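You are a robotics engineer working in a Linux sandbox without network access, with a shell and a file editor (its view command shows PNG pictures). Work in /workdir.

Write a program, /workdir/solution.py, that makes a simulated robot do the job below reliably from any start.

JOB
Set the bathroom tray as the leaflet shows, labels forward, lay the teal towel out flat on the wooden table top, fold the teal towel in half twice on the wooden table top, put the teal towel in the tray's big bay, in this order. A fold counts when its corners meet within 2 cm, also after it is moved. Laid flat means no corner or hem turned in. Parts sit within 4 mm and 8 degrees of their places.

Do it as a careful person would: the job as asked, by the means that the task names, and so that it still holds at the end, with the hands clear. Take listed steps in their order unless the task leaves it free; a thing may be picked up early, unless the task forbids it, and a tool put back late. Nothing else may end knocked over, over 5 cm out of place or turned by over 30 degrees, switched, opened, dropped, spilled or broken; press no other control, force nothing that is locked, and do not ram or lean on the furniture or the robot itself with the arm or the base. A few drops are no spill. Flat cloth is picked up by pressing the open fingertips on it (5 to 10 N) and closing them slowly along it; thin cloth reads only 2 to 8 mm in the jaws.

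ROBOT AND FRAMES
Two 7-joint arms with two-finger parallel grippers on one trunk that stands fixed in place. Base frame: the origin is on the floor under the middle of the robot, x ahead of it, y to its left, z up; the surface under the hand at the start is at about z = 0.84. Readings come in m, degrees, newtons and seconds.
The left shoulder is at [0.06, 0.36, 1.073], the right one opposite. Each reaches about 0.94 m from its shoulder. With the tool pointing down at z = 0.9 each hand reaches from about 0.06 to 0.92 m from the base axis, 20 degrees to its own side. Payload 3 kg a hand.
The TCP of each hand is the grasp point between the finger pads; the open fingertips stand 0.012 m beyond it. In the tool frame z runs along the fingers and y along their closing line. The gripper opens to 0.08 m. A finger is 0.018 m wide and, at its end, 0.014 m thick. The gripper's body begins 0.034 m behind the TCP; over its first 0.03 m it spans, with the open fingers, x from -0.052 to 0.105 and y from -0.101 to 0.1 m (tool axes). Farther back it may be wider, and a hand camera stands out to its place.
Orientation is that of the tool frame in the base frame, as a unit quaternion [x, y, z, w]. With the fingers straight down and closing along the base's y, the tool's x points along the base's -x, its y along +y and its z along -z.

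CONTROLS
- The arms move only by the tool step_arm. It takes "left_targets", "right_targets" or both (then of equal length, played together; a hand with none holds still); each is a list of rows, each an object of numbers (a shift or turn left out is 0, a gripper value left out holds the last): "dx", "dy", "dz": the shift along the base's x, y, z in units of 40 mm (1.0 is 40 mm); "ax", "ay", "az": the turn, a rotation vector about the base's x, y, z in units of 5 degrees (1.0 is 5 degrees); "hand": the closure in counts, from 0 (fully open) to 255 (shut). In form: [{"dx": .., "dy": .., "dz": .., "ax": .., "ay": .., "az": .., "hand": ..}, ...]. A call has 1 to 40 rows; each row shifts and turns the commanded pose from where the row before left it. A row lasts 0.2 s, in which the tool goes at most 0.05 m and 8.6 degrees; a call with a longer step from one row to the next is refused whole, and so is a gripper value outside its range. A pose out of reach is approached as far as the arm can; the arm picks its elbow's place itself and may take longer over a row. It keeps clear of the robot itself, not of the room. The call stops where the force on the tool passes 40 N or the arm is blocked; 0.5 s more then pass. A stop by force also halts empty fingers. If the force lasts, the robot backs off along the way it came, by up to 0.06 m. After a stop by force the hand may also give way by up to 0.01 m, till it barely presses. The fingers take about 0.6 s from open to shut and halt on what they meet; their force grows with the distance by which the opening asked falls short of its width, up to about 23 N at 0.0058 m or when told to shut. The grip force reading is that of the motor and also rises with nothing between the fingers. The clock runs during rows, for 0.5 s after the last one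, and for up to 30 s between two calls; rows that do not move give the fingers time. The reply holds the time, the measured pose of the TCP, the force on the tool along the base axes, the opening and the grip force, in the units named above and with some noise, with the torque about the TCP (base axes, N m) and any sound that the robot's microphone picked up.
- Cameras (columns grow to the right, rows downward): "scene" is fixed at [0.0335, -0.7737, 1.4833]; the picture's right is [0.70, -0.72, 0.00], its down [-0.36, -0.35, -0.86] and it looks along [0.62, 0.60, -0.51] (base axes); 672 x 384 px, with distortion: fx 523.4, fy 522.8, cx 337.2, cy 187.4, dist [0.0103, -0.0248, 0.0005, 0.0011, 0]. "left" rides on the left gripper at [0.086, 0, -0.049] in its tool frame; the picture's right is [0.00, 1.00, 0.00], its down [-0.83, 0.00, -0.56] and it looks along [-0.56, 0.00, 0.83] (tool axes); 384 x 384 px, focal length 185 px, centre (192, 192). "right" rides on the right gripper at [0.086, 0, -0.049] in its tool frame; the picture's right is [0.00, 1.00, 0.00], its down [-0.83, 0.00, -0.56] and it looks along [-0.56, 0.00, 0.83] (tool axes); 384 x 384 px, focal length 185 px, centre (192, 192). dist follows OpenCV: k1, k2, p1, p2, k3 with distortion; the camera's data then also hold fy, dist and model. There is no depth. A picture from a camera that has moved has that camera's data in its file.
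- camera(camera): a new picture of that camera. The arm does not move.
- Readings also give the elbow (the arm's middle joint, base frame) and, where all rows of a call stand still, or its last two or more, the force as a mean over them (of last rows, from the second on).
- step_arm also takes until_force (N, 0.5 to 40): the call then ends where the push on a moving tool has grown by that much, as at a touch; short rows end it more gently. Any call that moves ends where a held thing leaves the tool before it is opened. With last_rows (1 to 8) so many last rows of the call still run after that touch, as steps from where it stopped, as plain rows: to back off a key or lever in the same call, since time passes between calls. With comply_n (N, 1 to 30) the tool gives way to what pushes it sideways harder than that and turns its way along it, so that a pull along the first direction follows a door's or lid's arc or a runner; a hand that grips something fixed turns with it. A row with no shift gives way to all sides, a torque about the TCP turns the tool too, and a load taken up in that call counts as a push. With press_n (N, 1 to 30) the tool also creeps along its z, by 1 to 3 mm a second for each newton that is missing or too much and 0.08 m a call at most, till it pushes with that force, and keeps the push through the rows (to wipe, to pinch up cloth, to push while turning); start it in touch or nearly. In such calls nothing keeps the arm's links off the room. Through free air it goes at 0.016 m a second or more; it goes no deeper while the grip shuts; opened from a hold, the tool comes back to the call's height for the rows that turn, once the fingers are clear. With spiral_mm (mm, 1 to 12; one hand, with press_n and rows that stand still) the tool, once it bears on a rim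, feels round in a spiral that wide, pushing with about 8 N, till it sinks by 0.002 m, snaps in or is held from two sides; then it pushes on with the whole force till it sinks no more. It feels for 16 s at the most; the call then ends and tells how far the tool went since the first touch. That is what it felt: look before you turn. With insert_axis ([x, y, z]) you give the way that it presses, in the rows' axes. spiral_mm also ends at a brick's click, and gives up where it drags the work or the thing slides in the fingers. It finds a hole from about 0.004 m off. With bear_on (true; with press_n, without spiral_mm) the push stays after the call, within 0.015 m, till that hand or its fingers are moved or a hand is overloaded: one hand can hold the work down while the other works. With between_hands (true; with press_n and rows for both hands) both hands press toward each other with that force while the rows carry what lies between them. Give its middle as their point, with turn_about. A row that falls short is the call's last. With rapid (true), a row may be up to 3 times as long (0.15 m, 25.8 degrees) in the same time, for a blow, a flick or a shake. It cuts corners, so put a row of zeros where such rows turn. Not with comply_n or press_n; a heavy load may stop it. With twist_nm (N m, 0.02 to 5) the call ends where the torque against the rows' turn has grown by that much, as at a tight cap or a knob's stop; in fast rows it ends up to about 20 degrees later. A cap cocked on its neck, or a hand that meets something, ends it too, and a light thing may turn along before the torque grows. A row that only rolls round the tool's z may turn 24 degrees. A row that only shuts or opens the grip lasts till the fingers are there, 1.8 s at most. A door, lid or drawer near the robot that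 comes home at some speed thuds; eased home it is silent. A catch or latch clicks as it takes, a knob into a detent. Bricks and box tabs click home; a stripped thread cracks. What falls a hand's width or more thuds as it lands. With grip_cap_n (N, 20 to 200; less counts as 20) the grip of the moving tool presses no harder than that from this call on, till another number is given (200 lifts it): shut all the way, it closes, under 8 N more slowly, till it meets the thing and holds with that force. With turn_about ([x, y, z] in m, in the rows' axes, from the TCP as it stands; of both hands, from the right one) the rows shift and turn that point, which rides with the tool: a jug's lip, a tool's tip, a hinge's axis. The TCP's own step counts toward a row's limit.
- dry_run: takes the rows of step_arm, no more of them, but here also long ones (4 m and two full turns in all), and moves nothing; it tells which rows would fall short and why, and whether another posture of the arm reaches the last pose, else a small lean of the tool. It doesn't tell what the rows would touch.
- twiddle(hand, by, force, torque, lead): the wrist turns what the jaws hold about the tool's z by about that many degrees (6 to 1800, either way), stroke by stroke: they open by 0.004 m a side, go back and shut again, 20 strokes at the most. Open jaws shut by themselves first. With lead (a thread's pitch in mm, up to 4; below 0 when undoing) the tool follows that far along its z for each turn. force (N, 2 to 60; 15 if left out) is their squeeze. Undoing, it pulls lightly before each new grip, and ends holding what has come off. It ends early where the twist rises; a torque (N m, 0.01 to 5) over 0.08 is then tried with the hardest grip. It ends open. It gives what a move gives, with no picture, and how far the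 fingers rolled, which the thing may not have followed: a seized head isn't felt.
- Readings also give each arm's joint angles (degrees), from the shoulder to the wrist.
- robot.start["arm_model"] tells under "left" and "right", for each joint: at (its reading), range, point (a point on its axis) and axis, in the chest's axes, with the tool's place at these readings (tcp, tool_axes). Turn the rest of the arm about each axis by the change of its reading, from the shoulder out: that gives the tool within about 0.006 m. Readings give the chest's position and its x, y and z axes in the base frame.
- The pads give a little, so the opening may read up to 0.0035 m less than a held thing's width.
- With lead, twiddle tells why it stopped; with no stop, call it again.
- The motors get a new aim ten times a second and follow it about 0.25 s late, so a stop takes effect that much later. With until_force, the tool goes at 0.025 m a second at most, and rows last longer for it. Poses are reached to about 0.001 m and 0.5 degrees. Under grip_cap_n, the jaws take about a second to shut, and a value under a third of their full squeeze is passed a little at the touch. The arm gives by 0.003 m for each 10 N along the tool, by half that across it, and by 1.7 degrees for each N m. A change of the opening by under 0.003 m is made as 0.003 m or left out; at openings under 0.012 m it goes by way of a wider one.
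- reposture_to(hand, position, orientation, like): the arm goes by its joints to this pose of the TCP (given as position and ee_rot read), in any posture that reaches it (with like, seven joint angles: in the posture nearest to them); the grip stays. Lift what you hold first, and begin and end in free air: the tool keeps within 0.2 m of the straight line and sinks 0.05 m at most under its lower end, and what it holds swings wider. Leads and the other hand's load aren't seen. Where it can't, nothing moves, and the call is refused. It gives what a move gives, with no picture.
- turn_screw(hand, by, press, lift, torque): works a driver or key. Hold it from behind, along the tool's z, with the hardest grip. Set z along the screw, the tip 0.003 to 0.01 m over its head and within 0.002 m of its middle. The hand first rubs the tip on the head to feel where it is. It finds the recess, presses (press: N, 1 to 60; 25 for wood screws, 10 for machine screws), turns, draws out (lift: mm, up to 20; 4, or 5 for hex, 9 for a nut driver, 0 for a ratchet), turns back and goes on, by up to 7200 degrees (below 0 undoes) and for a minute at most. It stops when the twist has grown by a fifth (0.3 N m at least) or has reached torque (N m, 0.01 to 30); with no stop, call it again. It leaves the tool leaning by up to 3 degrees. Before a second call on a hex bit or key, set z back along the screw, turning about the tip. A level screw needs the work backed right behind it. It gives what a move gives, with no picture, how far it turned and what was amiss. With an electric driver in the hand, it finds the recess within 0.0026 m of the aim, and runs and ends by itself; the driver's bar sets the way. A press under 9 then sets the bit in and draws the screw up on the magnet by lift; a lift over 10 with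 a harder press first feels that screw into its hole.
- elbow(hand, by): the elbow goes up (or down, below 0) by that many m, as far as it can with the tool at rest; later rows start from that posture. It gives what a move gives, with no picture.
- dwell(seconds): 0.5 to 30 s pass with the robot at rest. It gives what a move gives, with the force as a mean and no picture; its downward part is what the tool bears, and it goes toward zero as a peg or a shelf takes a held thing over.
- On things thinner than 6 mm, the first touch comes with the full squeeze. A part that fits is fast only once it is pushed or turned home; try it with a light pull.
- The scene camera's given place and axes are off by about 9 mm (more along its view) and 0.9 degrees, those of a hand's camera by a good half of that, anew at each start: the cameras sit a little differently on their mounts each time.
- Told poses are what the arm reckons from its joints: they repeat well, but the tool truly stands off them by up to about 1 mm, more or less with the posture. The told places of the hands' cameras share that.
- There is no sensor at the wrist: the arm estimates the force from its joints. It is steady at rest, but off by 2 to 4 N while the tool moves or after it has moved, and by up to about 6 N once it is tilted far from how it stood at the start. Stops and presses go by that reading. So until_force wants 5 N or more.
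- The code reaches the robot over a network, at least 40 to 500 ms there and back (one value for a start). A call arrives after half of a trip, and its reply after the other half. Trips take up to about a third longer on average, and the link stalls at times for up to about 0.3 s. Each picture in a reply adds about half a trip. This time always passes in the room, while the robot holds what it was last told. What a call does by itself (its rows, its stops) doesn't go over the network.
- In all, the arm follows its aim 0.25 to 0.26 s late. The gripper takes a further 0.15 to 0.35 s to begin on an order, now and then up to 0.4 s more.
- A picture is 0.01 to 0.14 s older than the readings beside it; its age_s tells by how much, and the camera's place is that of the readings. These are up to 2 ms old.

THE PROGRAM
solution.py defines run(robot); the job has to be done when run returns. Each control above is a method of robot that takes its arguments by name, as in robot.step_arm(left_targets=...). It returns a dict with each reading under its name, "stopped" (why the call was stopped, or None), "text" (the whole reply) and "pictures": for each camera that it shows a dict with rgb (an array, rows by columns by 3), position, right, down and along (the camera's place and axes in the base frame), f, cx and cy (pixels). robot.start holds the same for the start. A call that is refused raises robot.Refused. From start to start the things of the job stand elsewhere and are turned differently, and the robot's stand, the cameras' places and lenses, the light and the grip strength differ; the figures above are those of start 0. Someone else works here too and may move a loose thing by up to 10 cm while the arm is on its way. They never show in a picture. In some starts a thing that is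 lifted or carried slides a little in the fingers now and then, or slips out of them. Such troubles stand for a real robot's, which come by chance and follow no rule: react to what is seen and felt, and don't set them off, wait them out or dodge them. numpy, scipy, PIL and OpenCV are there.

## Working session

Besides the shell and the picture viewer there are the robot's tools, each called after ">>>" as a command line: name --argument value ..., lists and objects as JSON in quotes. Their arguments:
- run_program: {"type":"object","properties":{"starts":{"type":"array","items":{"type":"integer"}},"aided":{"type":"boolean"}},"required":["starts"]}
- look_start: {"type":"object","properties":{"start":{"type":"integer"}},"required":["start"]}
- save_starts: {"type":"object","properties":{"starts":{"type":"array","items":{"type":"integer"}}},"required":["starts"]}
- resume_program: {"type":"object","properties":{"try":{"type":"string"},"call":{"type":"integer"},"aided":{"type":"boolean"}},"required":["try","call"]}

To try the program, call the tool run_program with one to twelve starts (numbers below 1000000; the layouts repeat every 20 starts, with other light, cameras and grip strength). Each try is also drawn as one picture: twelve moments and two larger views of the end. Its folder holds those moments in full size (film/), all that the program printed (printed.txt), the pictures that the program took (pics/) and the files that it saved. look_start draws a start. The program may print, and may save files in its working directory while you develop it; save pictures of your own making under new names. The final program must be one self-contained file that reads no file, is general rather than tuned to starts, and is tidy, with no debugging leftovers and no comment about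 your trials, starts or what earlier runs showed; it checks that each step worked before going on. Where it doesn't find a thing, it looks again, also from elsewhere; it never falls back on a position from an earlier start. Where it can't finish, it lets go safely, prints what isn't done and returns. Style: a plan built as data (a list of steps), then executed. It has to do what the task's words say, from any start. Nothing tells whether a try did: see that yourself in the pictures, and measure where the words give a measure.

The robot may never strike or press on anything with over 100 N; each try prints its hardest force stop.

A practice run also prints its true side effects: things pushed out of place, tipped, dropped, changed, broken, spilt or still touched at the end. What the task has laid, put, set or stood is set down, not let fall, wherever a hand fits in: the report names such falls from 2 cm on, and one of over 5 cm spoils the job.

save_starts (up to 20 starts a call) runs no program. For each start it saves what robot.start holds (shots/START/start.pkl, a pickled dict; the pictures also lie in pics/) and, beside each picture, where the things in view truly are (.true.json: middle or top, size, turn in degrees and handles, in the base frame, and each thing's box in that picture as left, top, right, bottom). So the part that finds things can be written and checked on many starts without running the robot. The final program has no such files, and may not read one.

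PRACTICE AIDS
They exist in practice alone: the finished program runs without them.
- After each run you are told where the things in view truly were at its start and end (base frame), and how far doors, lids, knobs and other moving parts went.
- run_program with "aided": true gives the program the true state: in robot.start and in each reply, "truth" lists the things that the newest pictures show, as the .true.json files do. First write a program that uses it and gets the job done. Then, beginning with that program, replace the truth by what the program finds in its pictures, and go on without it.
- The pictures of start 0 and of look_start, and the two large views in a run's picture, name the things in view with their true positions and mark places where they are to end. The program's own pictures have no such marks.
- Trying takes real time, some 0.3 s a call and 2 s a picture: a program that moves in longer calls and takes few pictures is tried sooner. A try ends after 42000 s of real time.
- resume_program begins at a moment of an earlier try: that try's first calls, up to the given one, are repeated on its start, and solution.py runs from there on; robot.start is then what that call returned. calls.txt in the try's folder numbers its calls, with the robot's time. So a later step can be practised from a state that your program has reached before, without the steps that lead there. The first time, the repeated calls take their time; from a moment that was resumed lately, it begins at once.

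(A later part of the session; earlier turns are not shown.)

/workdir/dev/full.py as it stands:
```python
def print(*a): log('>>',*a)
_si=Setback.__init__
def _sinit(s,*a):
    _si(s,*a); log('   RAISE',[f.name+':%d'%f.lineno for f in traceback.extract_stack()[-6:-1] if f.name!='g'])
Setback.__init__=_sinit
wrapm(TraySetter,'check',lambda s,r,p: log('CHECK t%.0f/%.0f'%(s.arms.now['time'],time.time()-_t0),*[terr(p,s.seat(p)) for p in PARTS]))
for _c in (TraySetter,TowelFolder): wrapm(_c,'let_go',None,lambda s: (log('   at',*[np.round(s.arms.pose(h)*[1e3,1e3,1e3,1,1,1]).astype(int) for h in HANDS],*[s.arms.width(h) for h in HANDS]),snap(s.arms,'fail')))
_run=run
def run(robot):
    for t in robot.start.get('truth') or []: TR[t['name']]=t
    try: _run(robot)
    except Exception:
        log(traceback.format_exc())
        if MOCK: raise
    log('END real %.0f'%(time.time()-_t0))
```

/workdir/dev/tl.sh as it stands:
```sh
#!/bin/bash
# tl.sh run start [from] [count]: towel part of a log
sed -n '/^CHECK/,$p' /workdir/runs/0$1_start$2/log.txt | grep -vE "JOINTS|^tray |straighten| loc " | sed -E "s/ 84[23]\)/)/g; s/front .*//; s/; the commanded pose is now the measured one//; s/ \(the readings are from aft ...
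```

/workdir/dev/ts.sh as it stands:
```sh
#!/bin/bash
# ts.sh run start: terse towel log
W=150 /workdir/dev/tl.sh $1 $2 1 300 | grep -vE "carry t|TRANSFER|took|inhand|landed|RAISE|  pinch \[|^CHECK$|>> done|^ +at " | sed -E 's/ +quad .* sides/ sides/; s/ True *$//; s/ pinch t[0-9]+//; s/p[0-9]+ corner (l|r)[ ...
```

>>> resume_program --try "032_start116" --call 56 --aided true

```text
start 116: the program ran to its end; ended at 139 s after 15 calls; force stops 0; side effects: none; picture: runs/034_start116/film.png
truly, at the start (base frame, m): shampoo refill middle [0.54, -0.145, 0.894], turned -60.0 degrees; shower gel refill middle [0.521, -0.028, 0.894], turned 88.0 degrees; body lotion refill middle [0.54, -0.088, 0.894], turned -70.0 degrees; tooth mug middle [0.45, -0.04, 0.887], turned -90.0 degrees; china soap dish middle [0.455, -0.132, 0.856], turned -10.0 degrees; lemon soap middle [0.367, -0.055, 0.856], turned -102.0 degrees; mug cover middle [0.365, -0.14, 0.854], turned -90.0 degrees; teal towel middle [0.461, -0.437, 0.86], its own corners [[0.541, -0.348, 0.843], [0.467, -0.422, 0.843], [0.289, -0.402, 0.843], [0.469, -0.599, 0.843]], 35% lying open; wooden table top top [0.695, -0.45, 0.84], turned -90.0 degrees; tray's big bay top [0.455, -0.086, 0.846], turned -90.0 degrees; small cream tub middle [0.422, 0.451, 0.902], turned -90.0 degrees; yellow t-shirt middle [0.418, 0.257, 0.89], its own corners (two of the hem, then the upper outer ends) [[0.41, 0.337, 0.858], [0.421, 0.265, 0.857], [0.32, 0.208, 0.857], [0.494, 0.312, 0.857]], the middle of its top edge [0.394, 0.17, 0.864], 20% lying open; small blue tub middle [0.409, 0.261, 0.894], turned -90.0 degrees; face towel middle [0.72, 0.23, 1.039], its own corners [[0.852, 0.164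, 1.037], [0.851, 0.169, 1.042], [0.59, 0.17, 1.043], [0.591, 0.166, 1.037]], 52% lying open; laundry scale pan middle [0.72, 0.23, 1.035], slid to 0.0003 (shut 0.0, open 0.03); laundry scale middle [0.716, 0.23, 0.915], turned -90.0 degrees
truly, at the end (base frame, m): shampoo refill middle [0.48, 0.059, 0.894], turned -89.0 degrees; shower gel refill middle [0.521, -0.028, 0.894], turned 88.0 degrees; body lotion refill middle [0.54, -0.088, 0.894], turned -70.0 degrees; tooth mug middle [0.45, -0.04, 0.887], turned -90.0 degrees; china soap dish middle [0.455, -0.132, 0.856], turned -10.0 degrees; lemon soap middle [0.367, -0.055, 0.856], turned -102.0 degrees; mug cover middle [0.365, -0.14, 0.854], turned -90.0 degrees; teal towel middle [0.477, -0.391, 0.851], its own corners [[0.586, -0.32, 0.848], [0.572, -0.313, 0.843], [0.563, -0.325, 0.861], [0.58, -0.324, 0.854]], 25% lying open; wooden table top top [0.695, -0.45, 0.84], turned -90.0 degrees; tray's big bay top [0.455, -0.086, 0.846], turned -90.0 degrees; small cream tub middle [0.422, 0.451, 0.902], turned -90.0 degrees; yellow t-shirt middle [0.418, 0.257, 0.89], its own corners (two of the hem, then the upper outer ends) [[0.41, 0.337, 0.858], [0.421, 0.265, 0.857], [0.32, 0.208, 0.857], [0.494, 0.312, 0.857]], the middle of its top edge [0.394, 0.17, 0.864], 20% lying open; small blue tub middle [0.409, 0.261, 0.894], turned -90.0 degrees; bathroom tray leaflet middle [0.795, -0.575, 0.973], turned -90.0 degrees; press stud middle [0.73, -0.18, 0.842], turned 90.0 degrees
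truly, parts that move: laundry scale pan slides from 0 (shut) to 30 (open) mm: 0.3 at the start, 0.3 to 0.3 on the way, 0.3 at the end; stud press lever turns from 0 (shut) to 38 (open) degrees: -0 at the start, -0 to -0 on the way, -0 at the end
```

```bash
cd /workdir; dev/ts.sh 34 116
```

```text
STOW| p2 hem (529 -640) shift -7| held 0.014|pinched (585 -611 865) (578 -622 845) (573 -559 909) (578 -608 871) w 0.014 z 20.8 [1.1, -5.6, 17.2]|carried (587 -590 887) (580 -605 877) (572 -543 934) (579 -590 892) w 0.0126 z 47.4 [-1.0, 0.9, -0.5]|carried (389 -325 1098) (405 -329 1084) (328 -342 1137) (386 -331 1109) w 0.0119 z 259.6 [-0.3, 1.6, 0.2]| p3 look t138 (586 -320 848) (572 -313) (563 -325 861) (580 -324 854) 0.25| sides (144 190 150 207) bow 9 area 288
END
```

```bash
cd /workdir; ls; wc -l dev/{core,see,find,room,tray,cloth,towel,main}.py; cat dev/mkfull.sh; cat dev/var.py
```

```text
__pycache__
dev
pics
runs
shots
solution.py
start0
v
  210 dev/core.py
  144 dev/see.py
  334 dev/find.py
  106 dev/room.py
  473 dev/tray.py
  127 dev/cloth.py
  367 dev/towel.py
   63 dev/main.py
 1824 total
#!/bin/bash
X="dev/cloth.py dev/towel.py dev/main.py" /workdir/dev/mk.sh dev/dbgw.py dev/full.py "$@"
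VAR={'g':{'SKIM':3},'w':{'SLOPE':1.08,'GAP':.004}}
```

```bash
cd /workdir; cat dev/towel.py
```

```text
# The towel when it lies flat, folded once and folded twice.
FLAT, STRIP, PACKET = Shape(TOWEL_LENGTH, TOWEL_WIDTH, 0.004, 0.022), Shape(0.415, 0.143, 0.011, 0.013), Shape(0.203, 0.146, 0.016, 0.014)
# By the number of layers: the push on them in a pinch, and the least opening at which the fingers hold them all.
PRESS = {1: 8.0, 2: 10.0, 4: 18.0}
THINNEST = {1: 0.002, 2: 0.007, 4: 0.0115}
SHOULDER_ROOM = 0.28
SKIM = 4
# The inner layer gains on the outer one in the second fold, so the first fold leaves it this much short.
LAYER_LEAD = 0.008
# The ways of the hands: how far along, and how high over the table.
DRAG_ARC = ((0.04, 0.395), (0.13, 0.375), (0.20, 0.335), (0.28, 0.27), (0.33, 0.21))
LAY_ARC = ((0.01, 0.285), (0.055, 0.262), (0.125, 0.225), (0.195, 0.165), (0.25, 0.09), (0.28, 0.027))
# The same, by shares of the whole way.
FIRST_FOLD_ARC = ((0.1, 0.06), (0.45, 0.135), (0.6, 0.13), (0.9, 0.06), (1.0, 0.03))
SECOND_FOLD_ARC = ((0.08, 0.06), (0.42, 0.17), (0.6, 0.165), (0.9, 0.08), (1.0, 0.045))
STOW_ARC = ((0.0, 0.205), (0.2, 0.165), (0.5, 0.13), (0.8, 0.085), (1.0, 0.035))


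@dataclass
class Pinch:
    """Where the open fingers are pressed on the cloth. A ploughing pinch keeps its inner finger still."""
    pose: np.ndarray
    opening: float
    plough: np.ndarray = None

    def closing(self):
        """The rows that shut the fingers, with the lower one skimming the table till it has reached the cloth."""
        steps = 4 if self.plough is None else 8
        stroke, slope, rows = self.opening / steps, abs(tool_axes(self.pose)[2, 1]), []
        for k in range(1, steps + 1):
            shift = np.array([0.0, 0.0, -slope / 2]) if self.plough is None else self.plough / 2 - (0.0, 0.0, slope * (k <= SKIM))
            rows.append(Arms.row(self.pose, shifted(self.pose, *(shift * stroke))) | {"hand": counts(self.opening - k * stroke)})
        return rows


def on_table(p, opening):
    """The pose at which the open fingertips stand about this place, the lower one just over the table."""
    across, closing, along = tool_axes(p).T
    depth = FINGERTIP * abs(along[2]) + 0.009 * abs(across[2]) + (opening / 2 + 0.01) * abs(closing[2])
    return shifted(p, *(-FINGERTIP * along[:2]), TABLE + 0.0032 + depth - p[2])


def corner_pinch(hand, corner, sense, yaw, lean=0.0):
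    """A pinch across the hem that runs ahead of the corner (sense 1) or behind it (-1), at about this yaw."""
    along = corner.ahead if sense > 0 else corner.behind
    narrow = np.clip(corner.ahead @ corner.behind, 0.0, 0.5)
    xy = corner.xy + (0.026 + 0.02 * narrow) * along + 0.013 * sense * left_of(along)
    p = pose(xy, TABLE + 0.02, yaw + wrap(heading(along) - yaw, 180.0), lean * along)
    for _ in range(12):
        if np.linalg.norm((backed(in_reach(hand, p), 0.207)[:3] - SHOULDER[other_than(hand)])[:2]) < SHOULDER_ROOM:
            p[4:] -= along * np.sign(along[0])
    return Pinch(on_table(in_reach(hand, p), 0.047), 0.047)


def hem_pinch(hand, hem, inward, yaw, bite, gap, layers):
    """A pinch with one finger on the table outside the hem and the other on top of the layers."""
    opening = bite + gap
    tilt = math.degrees(math.asin((layers - 1) * PLY / (opening + 0.014)))
    p = on_table(in_reach(hand, pose(hem + inward * (bite - gap) / 2, TABLE + 0.02, yaw, inward * tilt)), opening)
    closing = tool_axes(p)[:, 1]
    return Pinch(p, opening, closing * np.sign(closing[:2] @ inward))


def arc(hand, start, end, shape, floor=TABLE):
    """Poses from one to the other at the heights of the shape."""
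    return [in_reach(hand, pose(p, floor + z, p[3], p[4:])) for p, z in ((start + (end - start) * t, z) for t, z in shape)]


class TowelFolder:
    """Lays the towel out beside the tray, with its long side across the robot, folds it and puts it in the bay."""

    def __init__(self, arms, eyes, setter):
        self.arms, self.eyes, self.setter = arms, eyes, setter
        self.front = None
        self.view = None
        self.twists = {}
        self.SLOPE, self.GAP = 0.8, 0.007
        self.misses = 0

    # Seeing

    @property
    def side(self):
        """The y of the tray's side that faces the towel."""
        return placed(solid((TRAY_OUTLINE, 0.0)), self.setter.tray)[:, 1].min()

    def cloth(self, shape=FLAT):
        """The towel in the newest view from above, taken to be as high as this shape."""
        x = self.setter.tray[0]
        return Cloth(self.view, Chart((x - 0.3, self.side - 0.75), (x + 0.28, self.side + 0.22), 0.0015), TABLE + shape.height)

    def look(self, over=None):
        """Clears the hands and looks down on the towel, from other places too till all of it is in sight."""
        x, self.view = self.setter.tray[0], None
        over = np.array([x + 0.06, self.side - 0.24]) if over is None else over
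        for _ in range(3):
            self.rise()
            at = (min(over[0] + 0.044, x + 0.17), over[1])
            self.arms.travel({"left": REST["left"], "right": in_reach("right", pose(at, 1.16, 0.0, LOOK_DOWN))}, opening=0.08, rest=1)
            self.view = self.eyes.look("right")
            cloth = self.cloth()
            if cloth.is_whole:
                break
            over = np.array([cloth.outline[:, 0].max() - 0.07, cloth.middle[1]])
        if self.front is None:
            self.front = cloth.table_front()

    def close_look(self, hand, xy, radius):
        return Cloth(self.eyes.look(hand), Chart(xy - radius - 0.06, xy + radius + 0.06, 0.001), TABLE + FLAT.height)

    def corner_near(self, hand, xy, radius):
        """The likeliest corner of the towel that the hand's camera shows near this place."""
        corners = [corner for corner in self.close_look(hand, xy, radius).corners() if np.linalg.norm(corner.xy - xy) < radius]
        if not corners:
            raise Setback("the towel's corner is not where it should be")
        return corners[0]

    def is_over_table(self, xy):
        return self.front + 0.008 < xy[0] < self.front + 0.35 and xy[1] < self.side - 0.015

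    def tips(self, shape):
        """The towel's corners: near left, near right, far right and far left."""
        return np.array([corner.xy for corner in self.cloth(shape).quad()])

    def lies(self, shape):
        return self.view is not None and self.cloth(shape).has_shape(shape)

    def lies_flat(self):
        """Whether the towel lies flat, and where the hands can get at its corners to fold it."""
        if not self.lies(FLAT):
            return False
        near_left, near_right, _, far_left = tips = self.tips(FLAT)
        reach = np.linalg.norm(far_left - SHOULDER["left"][:2])
        return all(map(self.is_over_table, tips)) and reach < 0.94 and abs(heading(near_right - near_left) + 90.0) < 20.0

    def lies_stowed(self):
        bay = placed(solid((BAY_OUTLINE, 0.0)), self.setter.tray)[:, :2]
        return self.lies(PACKET) and min(depth_inside(bay, xy) for xy in self.cloth(PACKET).outline) > -0.006

    # Handling

    def rise(self):
        low = {hand: self.arms.pose(hand) for hand in HANDS if self.arms.pose(hand)[2] < 0.99}
        if low:
            self.arms.move({hand: shifted(p, dz=1.02 - p[2]) for hand, p in low.items()})

    def hover(self, pinches):
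        """Brings the open hands over their pinches."""
        ways = {hand: [in_reach(hand, shifted(pinch.pose, dz=z)) for z in (0.17, 0.06)] for hand, pinch in pinches.items()}
        self.arms.travel(ways, opening=next(iter(pinches.values())).opening, rest=1)
        for hand, way in ways.items():
            self.arms.check(hand, way[-1])

    def aim(self, pinches, tips):
        """Hovers, and shifts each pinch by as much as its corner turns out to lie elsewhere."""
        self.hover(pinches)
        for hand, tip in tips.items():
            pinches[hand].pose[:2] += self.corner_near(hand, tip, 0.015).xy - tip

    def take_end(self, hem, inward, yaw, bite, layers):
        """The right hand pinches all layers of the folded towel, with one finger just outside the outermost."""
        pinch = hem_pinch("right", hem, inward, yaw, bite, self.GAP, 1.0 + (layers - 1) * self.SLOPE)
        self.hover({"right": pinch})
        shift = inward * self.close_look("right", hem, 0.03).hem_offset(hem, inward)
        pinch.pose[:2] += shift
        self.pinch({"right": pinch}, layers)
        return hem + shift

    def pinch(self, pinches, layers=1):
        """Presses the fingertips on the cloth and closes them slowly."""
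        self.arms.move({hand: [shifted(pinch.pose, dz=0.025), pinch.pose] for hand, pinch in pinches.items()}, step=0.025)
        self.arms.play({hand: [{}, *pinch.closing(), {}, {}] for hand, pinch in pinches.items()}, press_n=PRESS[layers])
        self.check_held(pinches, layers)

    def check_held(self, hands, layers=1):
        for hand in hands:
            if self.arms.width(hand) < THINNEST[layers]:
                raise Setback(f"the {hand} hand does not hold all that it should of the towel")

    def carry(self, ways, layers=1, step=0.03):
        self.arms.move(ways, step=step)
        self.check_held(ways, layers)
        if max(self.arms.miss(hand, way[-1])[0] for hand, way in ways.items()) > 0.015:
            raise Setback("the hands fell short with the towel")

    def span(self, xy, z, direction, length, inward=0.0, back=0.0):
        """The poses in which the hands hold a hem that runs from the left one, at xy, in this direction."""
        along = towards(direction)
        return tuple(in_reach(hand, pose(xy + along * length * (hand == "right"), z, direction + self.twists[hand],
                                         SIDE[hand] * inward * along - (back, 0.0))) for hand in HANDS)

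    def carry_hem(self, spans, step=0.03):
        self.carry(dict(zip(HANDS, zip(*spans))), step=step)

    def hem_in_hand(self):
        """The direction and the distance from the left hand to the right one."""
        reach = (self.arms.pose("right") - self.arms.pose("left"))[:2]
        return heading(reach), np.linalg.norm(reach)

    # Laying flat

    def take_hem(self, left, right, sense, short):
        """Pinches these two corners. The left hand pinches across the long hem, which it holds to the end, if it can do so upright."""
        direction = heading(right.xy - left.xy)
        self.twists = {"left": 90.0 * short, "right": 180.0}
        pinches = {"left": corner_pinch("left", left, -sense if short else sense, direction + self.twists["left"]),
                   "right": corner_pinch("right", right, -sense, direction + 180.0, 18.0 * short)}
        if short and (abs(tool_axes(pinches["left"].pose)[2, 1]) > 0.1):
            pinches["left"], self.twists["left"] = corner_pinch("left", left, sense, direction, 18.0), 0.0
        self.aim(pinches, {"left": left.xy, "right": right.xy})
        self.pinch(pinches)

    def hems_in_reach(self):
        """The hems that the hands can take: their left and right corner, the way round the outline and whether they are short."""
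        for first, second, short in self.cloth().hems():
            for left, right, sense in ((first, second, 1), (second, first, -1)):
                if (self.is_over_table(left.xy) and self.is_over_table(right.xy) and -140.0 < heading(right.xy - left.xy) < 10.0
                        and np.linalg.norm(left.xy - SHOULDER["left"][:2]) < 0.9):
                    yield left, right, sense, short

    def drag_open(self):
        """With a short hem in the hands: draws the towel out toward the robot and gives the right hand its far left corner."""
        gathered = 0.022 * (self.twists["left"] != 0.0)
        y = self.side - 0.07 - gathered
        far = min(self.front + 0.36, SHOULDER["left"][0] + math.sqrt(0.88 ** 2 - (y - SHOULDER["left"][1]) ** 2))
        length = TOWEL_WIDTH - 0.057 - gathered / 3

        def at(back, z, direction=-88.0):
            return self.span(np.array([far - back, y]), TABLE + z, direction, length, 15.0)

        direction, held = self.hem_in_hand()
        lifted = self.span(self.arms.pose("left")[:2] + 0.03 * left_of(towards(direction)), 1.0, direction, held, 18.0)
        self.carry_hem([lifted, at(0.12, 0.44, -75.0), at(0.03, 0.44, -85.0)], step=0.04)
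        self.carry_hem([at(0.0, 0.43)], step=0.008)
        backs, heights = np.transpose(DRAG_ARC)
        last = far - max(self.front + 0.03, 0.315)
        brush = [at(back, np.interp(back, backs, heights)) for back in (*backs[backs < last - 0.01], last)]
        self.carry_hem([*brush, at(last, 0.05)])
        self.arms.grip(["right"], 0.05)
        self.arms.move({"left": pose((max(far - 0.41, 0.2), y + 0.02), TABLE + 0.025, self.arms.pose("left")[3], (0.0, -15.0)),
                        "right": shifted(self.arms.pose("right"), 0.02, -0.02, 0.06)})
        expected = np.array([far - 0.09, y + 0.03 + gathered])
        self.arms.travel({"right": pose(expected - (0.0, 0.09), 1.05, 45.0)}, opening=0.08, rest=1)
        corner = self.corner_near("right", expected, 0.09)
        pinches = {"right": corner_pinch("right", corner, 1, 0.0)}
        self.aim(pinches, {"right": corner.xy})
        self.pinch(pinches)
        self.twists = {"left": self.twists["left"] - 90.0, "right": 0.0}

    def hang_and_lay(self):
        """With a long hem in the hands: hangs the towel over the table's front, draws the hem taut and lays it away."""
        left, right = self.arms.pose("left"), self.arms.pose("right")
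        direction, _ = self.hem_in_hand()
        hang = np.array([self.front + 0.008, self.side - 0.056])
        back = float(np.clip((0.335 - hang[0]) * 350, 0.0, 22.0))
        if direction > -45.0:
            yaw, ahead = self.twists["right"], shifted(left, max(0.28 - left[0], 0.0), 0.0, 0.02)
            lift = [(left, pose(right[:2] - (0.0, 0.03), 0.98, yaw - 10.0)), (ahead, pose(ahead[:2] + 0.28 * towards(-45.0), 1.05, yaw - 45.0))]
        else:
            lift = [self.span(left[:2] - (0.03, 0.0), 1.0, direction, 0.33)]
        turning = self.span(np.array([max(hang[0], 0.36), hang[1]]), 1.18, -70.0, 0.29)
        self.carry_hem([*lift, turning, self.span(hang, 1.18, -90.0, 0.30, back=back)], step=0.045)
        self.arms.touch({"right": self.span(hang, 1.18, -90.0, 0.38, back=back)[1]}, 7, step=0.01)
        length = self.hem_in_hand()[1] - 0.008
        self.carry_hem([self.span(hang + (x, 0.0), TABLE + z, -90.0, length, back=back * max(1.0 - x / 0.15, 0.0)) for x, z in LAY_ARC])
        self.arms.grip(HANDS, 0.05)

    def tow(self):
        """Where no two tips can be taken: draws the towel along the table by one, so that it falls open another way."""
        corners = [corner for corner in self.cloth().corners() if self.is_over_table(corner.xy)]
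        if not corners:
            raise Setback("no corner of the towel can be taken")
        pinches = {"right": corner_pinch("right", corners[self.misses % len(corners)], 1, 30.0)}
        self.hover(pinches)
        self.pinch(pinches)
        self.trail("right")

    def trail(self, hand):
        """Lifts the tip that the hand holds, trails the towel across the table from it and lets go."""
        here = self.arms.pose(hand)
        ends = [(0.16, 0.03), (0.14, 0.46)] if hand == "right" else [(0.3, 0.22), (0.05, 0.05)]
        start, end = (pose((self.front + x, self.side - y), 0.0, here[3]) for x, y in ends)
        way = arc(hand, start, end, ((0.0, 0.44), (0.35, 0.36), (0.75, 0.2), (1.0, 0.03)))
        self.arms.move({hand: [shifted(here, max(0.3 - here[0], 0.0), 0.0, 0.03), *way]}, step=0.03)
        self.arms.grip([hand], 0.05)

    def lay_flat(self):
        for _ in range(6):
            if self.view is None:
                self.look()
            if self.lies_flat():
                return
            hem = next(self.hems_in_reach(), None)
            self.misses += 1
            if hem and self.misses % 3:
                self.take_hem(*hem)
                if hem[-1]:
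                    self.drag_open()
                self.hang_and_lay()
                self.misses = 0
            else:
                self.tow()
            self.look()

    # Folding

    def fold_once(self):
        """Both hands take the near corners over to the far ones."""
        near_left, near_right, far_right, far_left = self.tips(FLAT)
        along, far_along = unit(near_right - near_left), unit(far_right - far_left)
        tips = {"left": near_left, "right": near_right}
        pinches = {hand: hem_pinch(hand, tip + SIDE[hand] * 0.05 * along, left_of(along), heading(along) + 180.0 * (hand == "right"), 0.038, 0.012, 1)
                   for hand, tip in tips.items()}
        self.aim(pinches, tips)
        self.pinch(pinches)
        middle = (far_left + far_right) / 2 + LAYER_LEAD * far_along - 0.036 * left_of(far_along)
        length, ways = self.hem_in_hand()[1], {}
        for hand in HANDS:
            start = self.arms.pose(hand)
            end = middle - SIDE[hand] * (far_along * length / 2 + LAYER_LEAD / 2 * left_of(far_along))
            ways[hand] = arc(hand, start, pose(end, 0.0, start[3]), FIRST_FOLD_ARC)
        self.carry(ways)
        self.arms.grip(HANDS, 0.05)
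        self.look(middle)

    def fold_twice(self):
        """The right hand takes the strip's left end over to its right end."""
        near_left, _, far_right, far_left = self.tips(STRIP)
        along = unit(far_right - far_left)
        across = -left_of(along)
        self.take_end(far_left + 0.05 * unit(near_left - far_left), along, heading(-across), 0.047, 2)
        start = self.arms.pose("right")
        end = pose(far_right + 0.04 * across - (0.041 + LAYER_LEAD) * along, 0.0, start[3])
        self.carry({"right": arc("right", start, end, SECOND_FOLD_ARC)}, 2)
        self.arms.grip(["right"], 0.06)
        self.look(end[:2] - 0.04 * along)

    def stow(self):
        """Lifts the folded towel by its open end and lays it into the bay, fold first."""
        near_left, near_right, far_right, far_left = tips = self.tips(PACKET)
        inward, across = unit(near_left + far_left - near_right - far_right), unit(near_right - far_right)
        length, middle, cloth = (near_left + far_left - near_right - far_right) @ inward / 2, tips.mean(0), self.cloth(PACKET)
        hems = [far_right + distance * across for distance in (0.042, 0.05, 0.06, 0.07)]
        hem = next((xy for xy in hems if cloth.is_bare(xy - 0.022 * inward, 0.012)), hems[-1])
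        hem = self.take_end(hem, inward, heading(inward) - 90.0, 0.07, 4)
        start, bay = self.arms.pose("right"), self.setter.on_tray((*BAY_OUTLINE.mean(0), TRAY_FLOOR, 180.0))
        turn = wrap(bay[3] - heading(inward))
        first, last = (pose(bay[:2] + turned(hem + distance * inward - middle, turn), bay[2] + 0.26, start[3] + turn) for distance in (length, 0.05))
        self.carry({"right": [shifted(start, *(0.01 * inward), 0.035)]}, 4)
        lift = [pose(start[:2] + distance * inward, TABLE + z, start[3]) for distance, z in ((0.02, 0.08), (0.10, 0.18), (0.13, 0.26))]
        self.carry({"right": [*lift, first]}, 4)
        self.carry({"right": arc("right", first, last, STOW_ARC, bay[2])}, 4, step=0.02)
        self.arms.grip(["right"], 0.07)
        self.look(bay[:2])

    def let_go(self):
        """After a setback: sets down on the table what the hands still hold of the towel, and looks at it."""
        holding = [hand for hand in HANDS if 0.0015 < self.arms.width(hand) < 0.025]
        if any(self.arms.pose(hand)[2] > TABLE + 0.07 or self.arms.pose(hand)[0] < self.front for hand in holding):
            hand, other = holding[-1], other_than(holding[-1])
            self.arms.grip([other], 0.05)
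            self.arms.move({other: [shifted(self.arms.pose(other), dz=0.08), REST[other]]})
            self.trail(hand)
        self.arms.grip(HANDS, 0.06)
        self.look()
```

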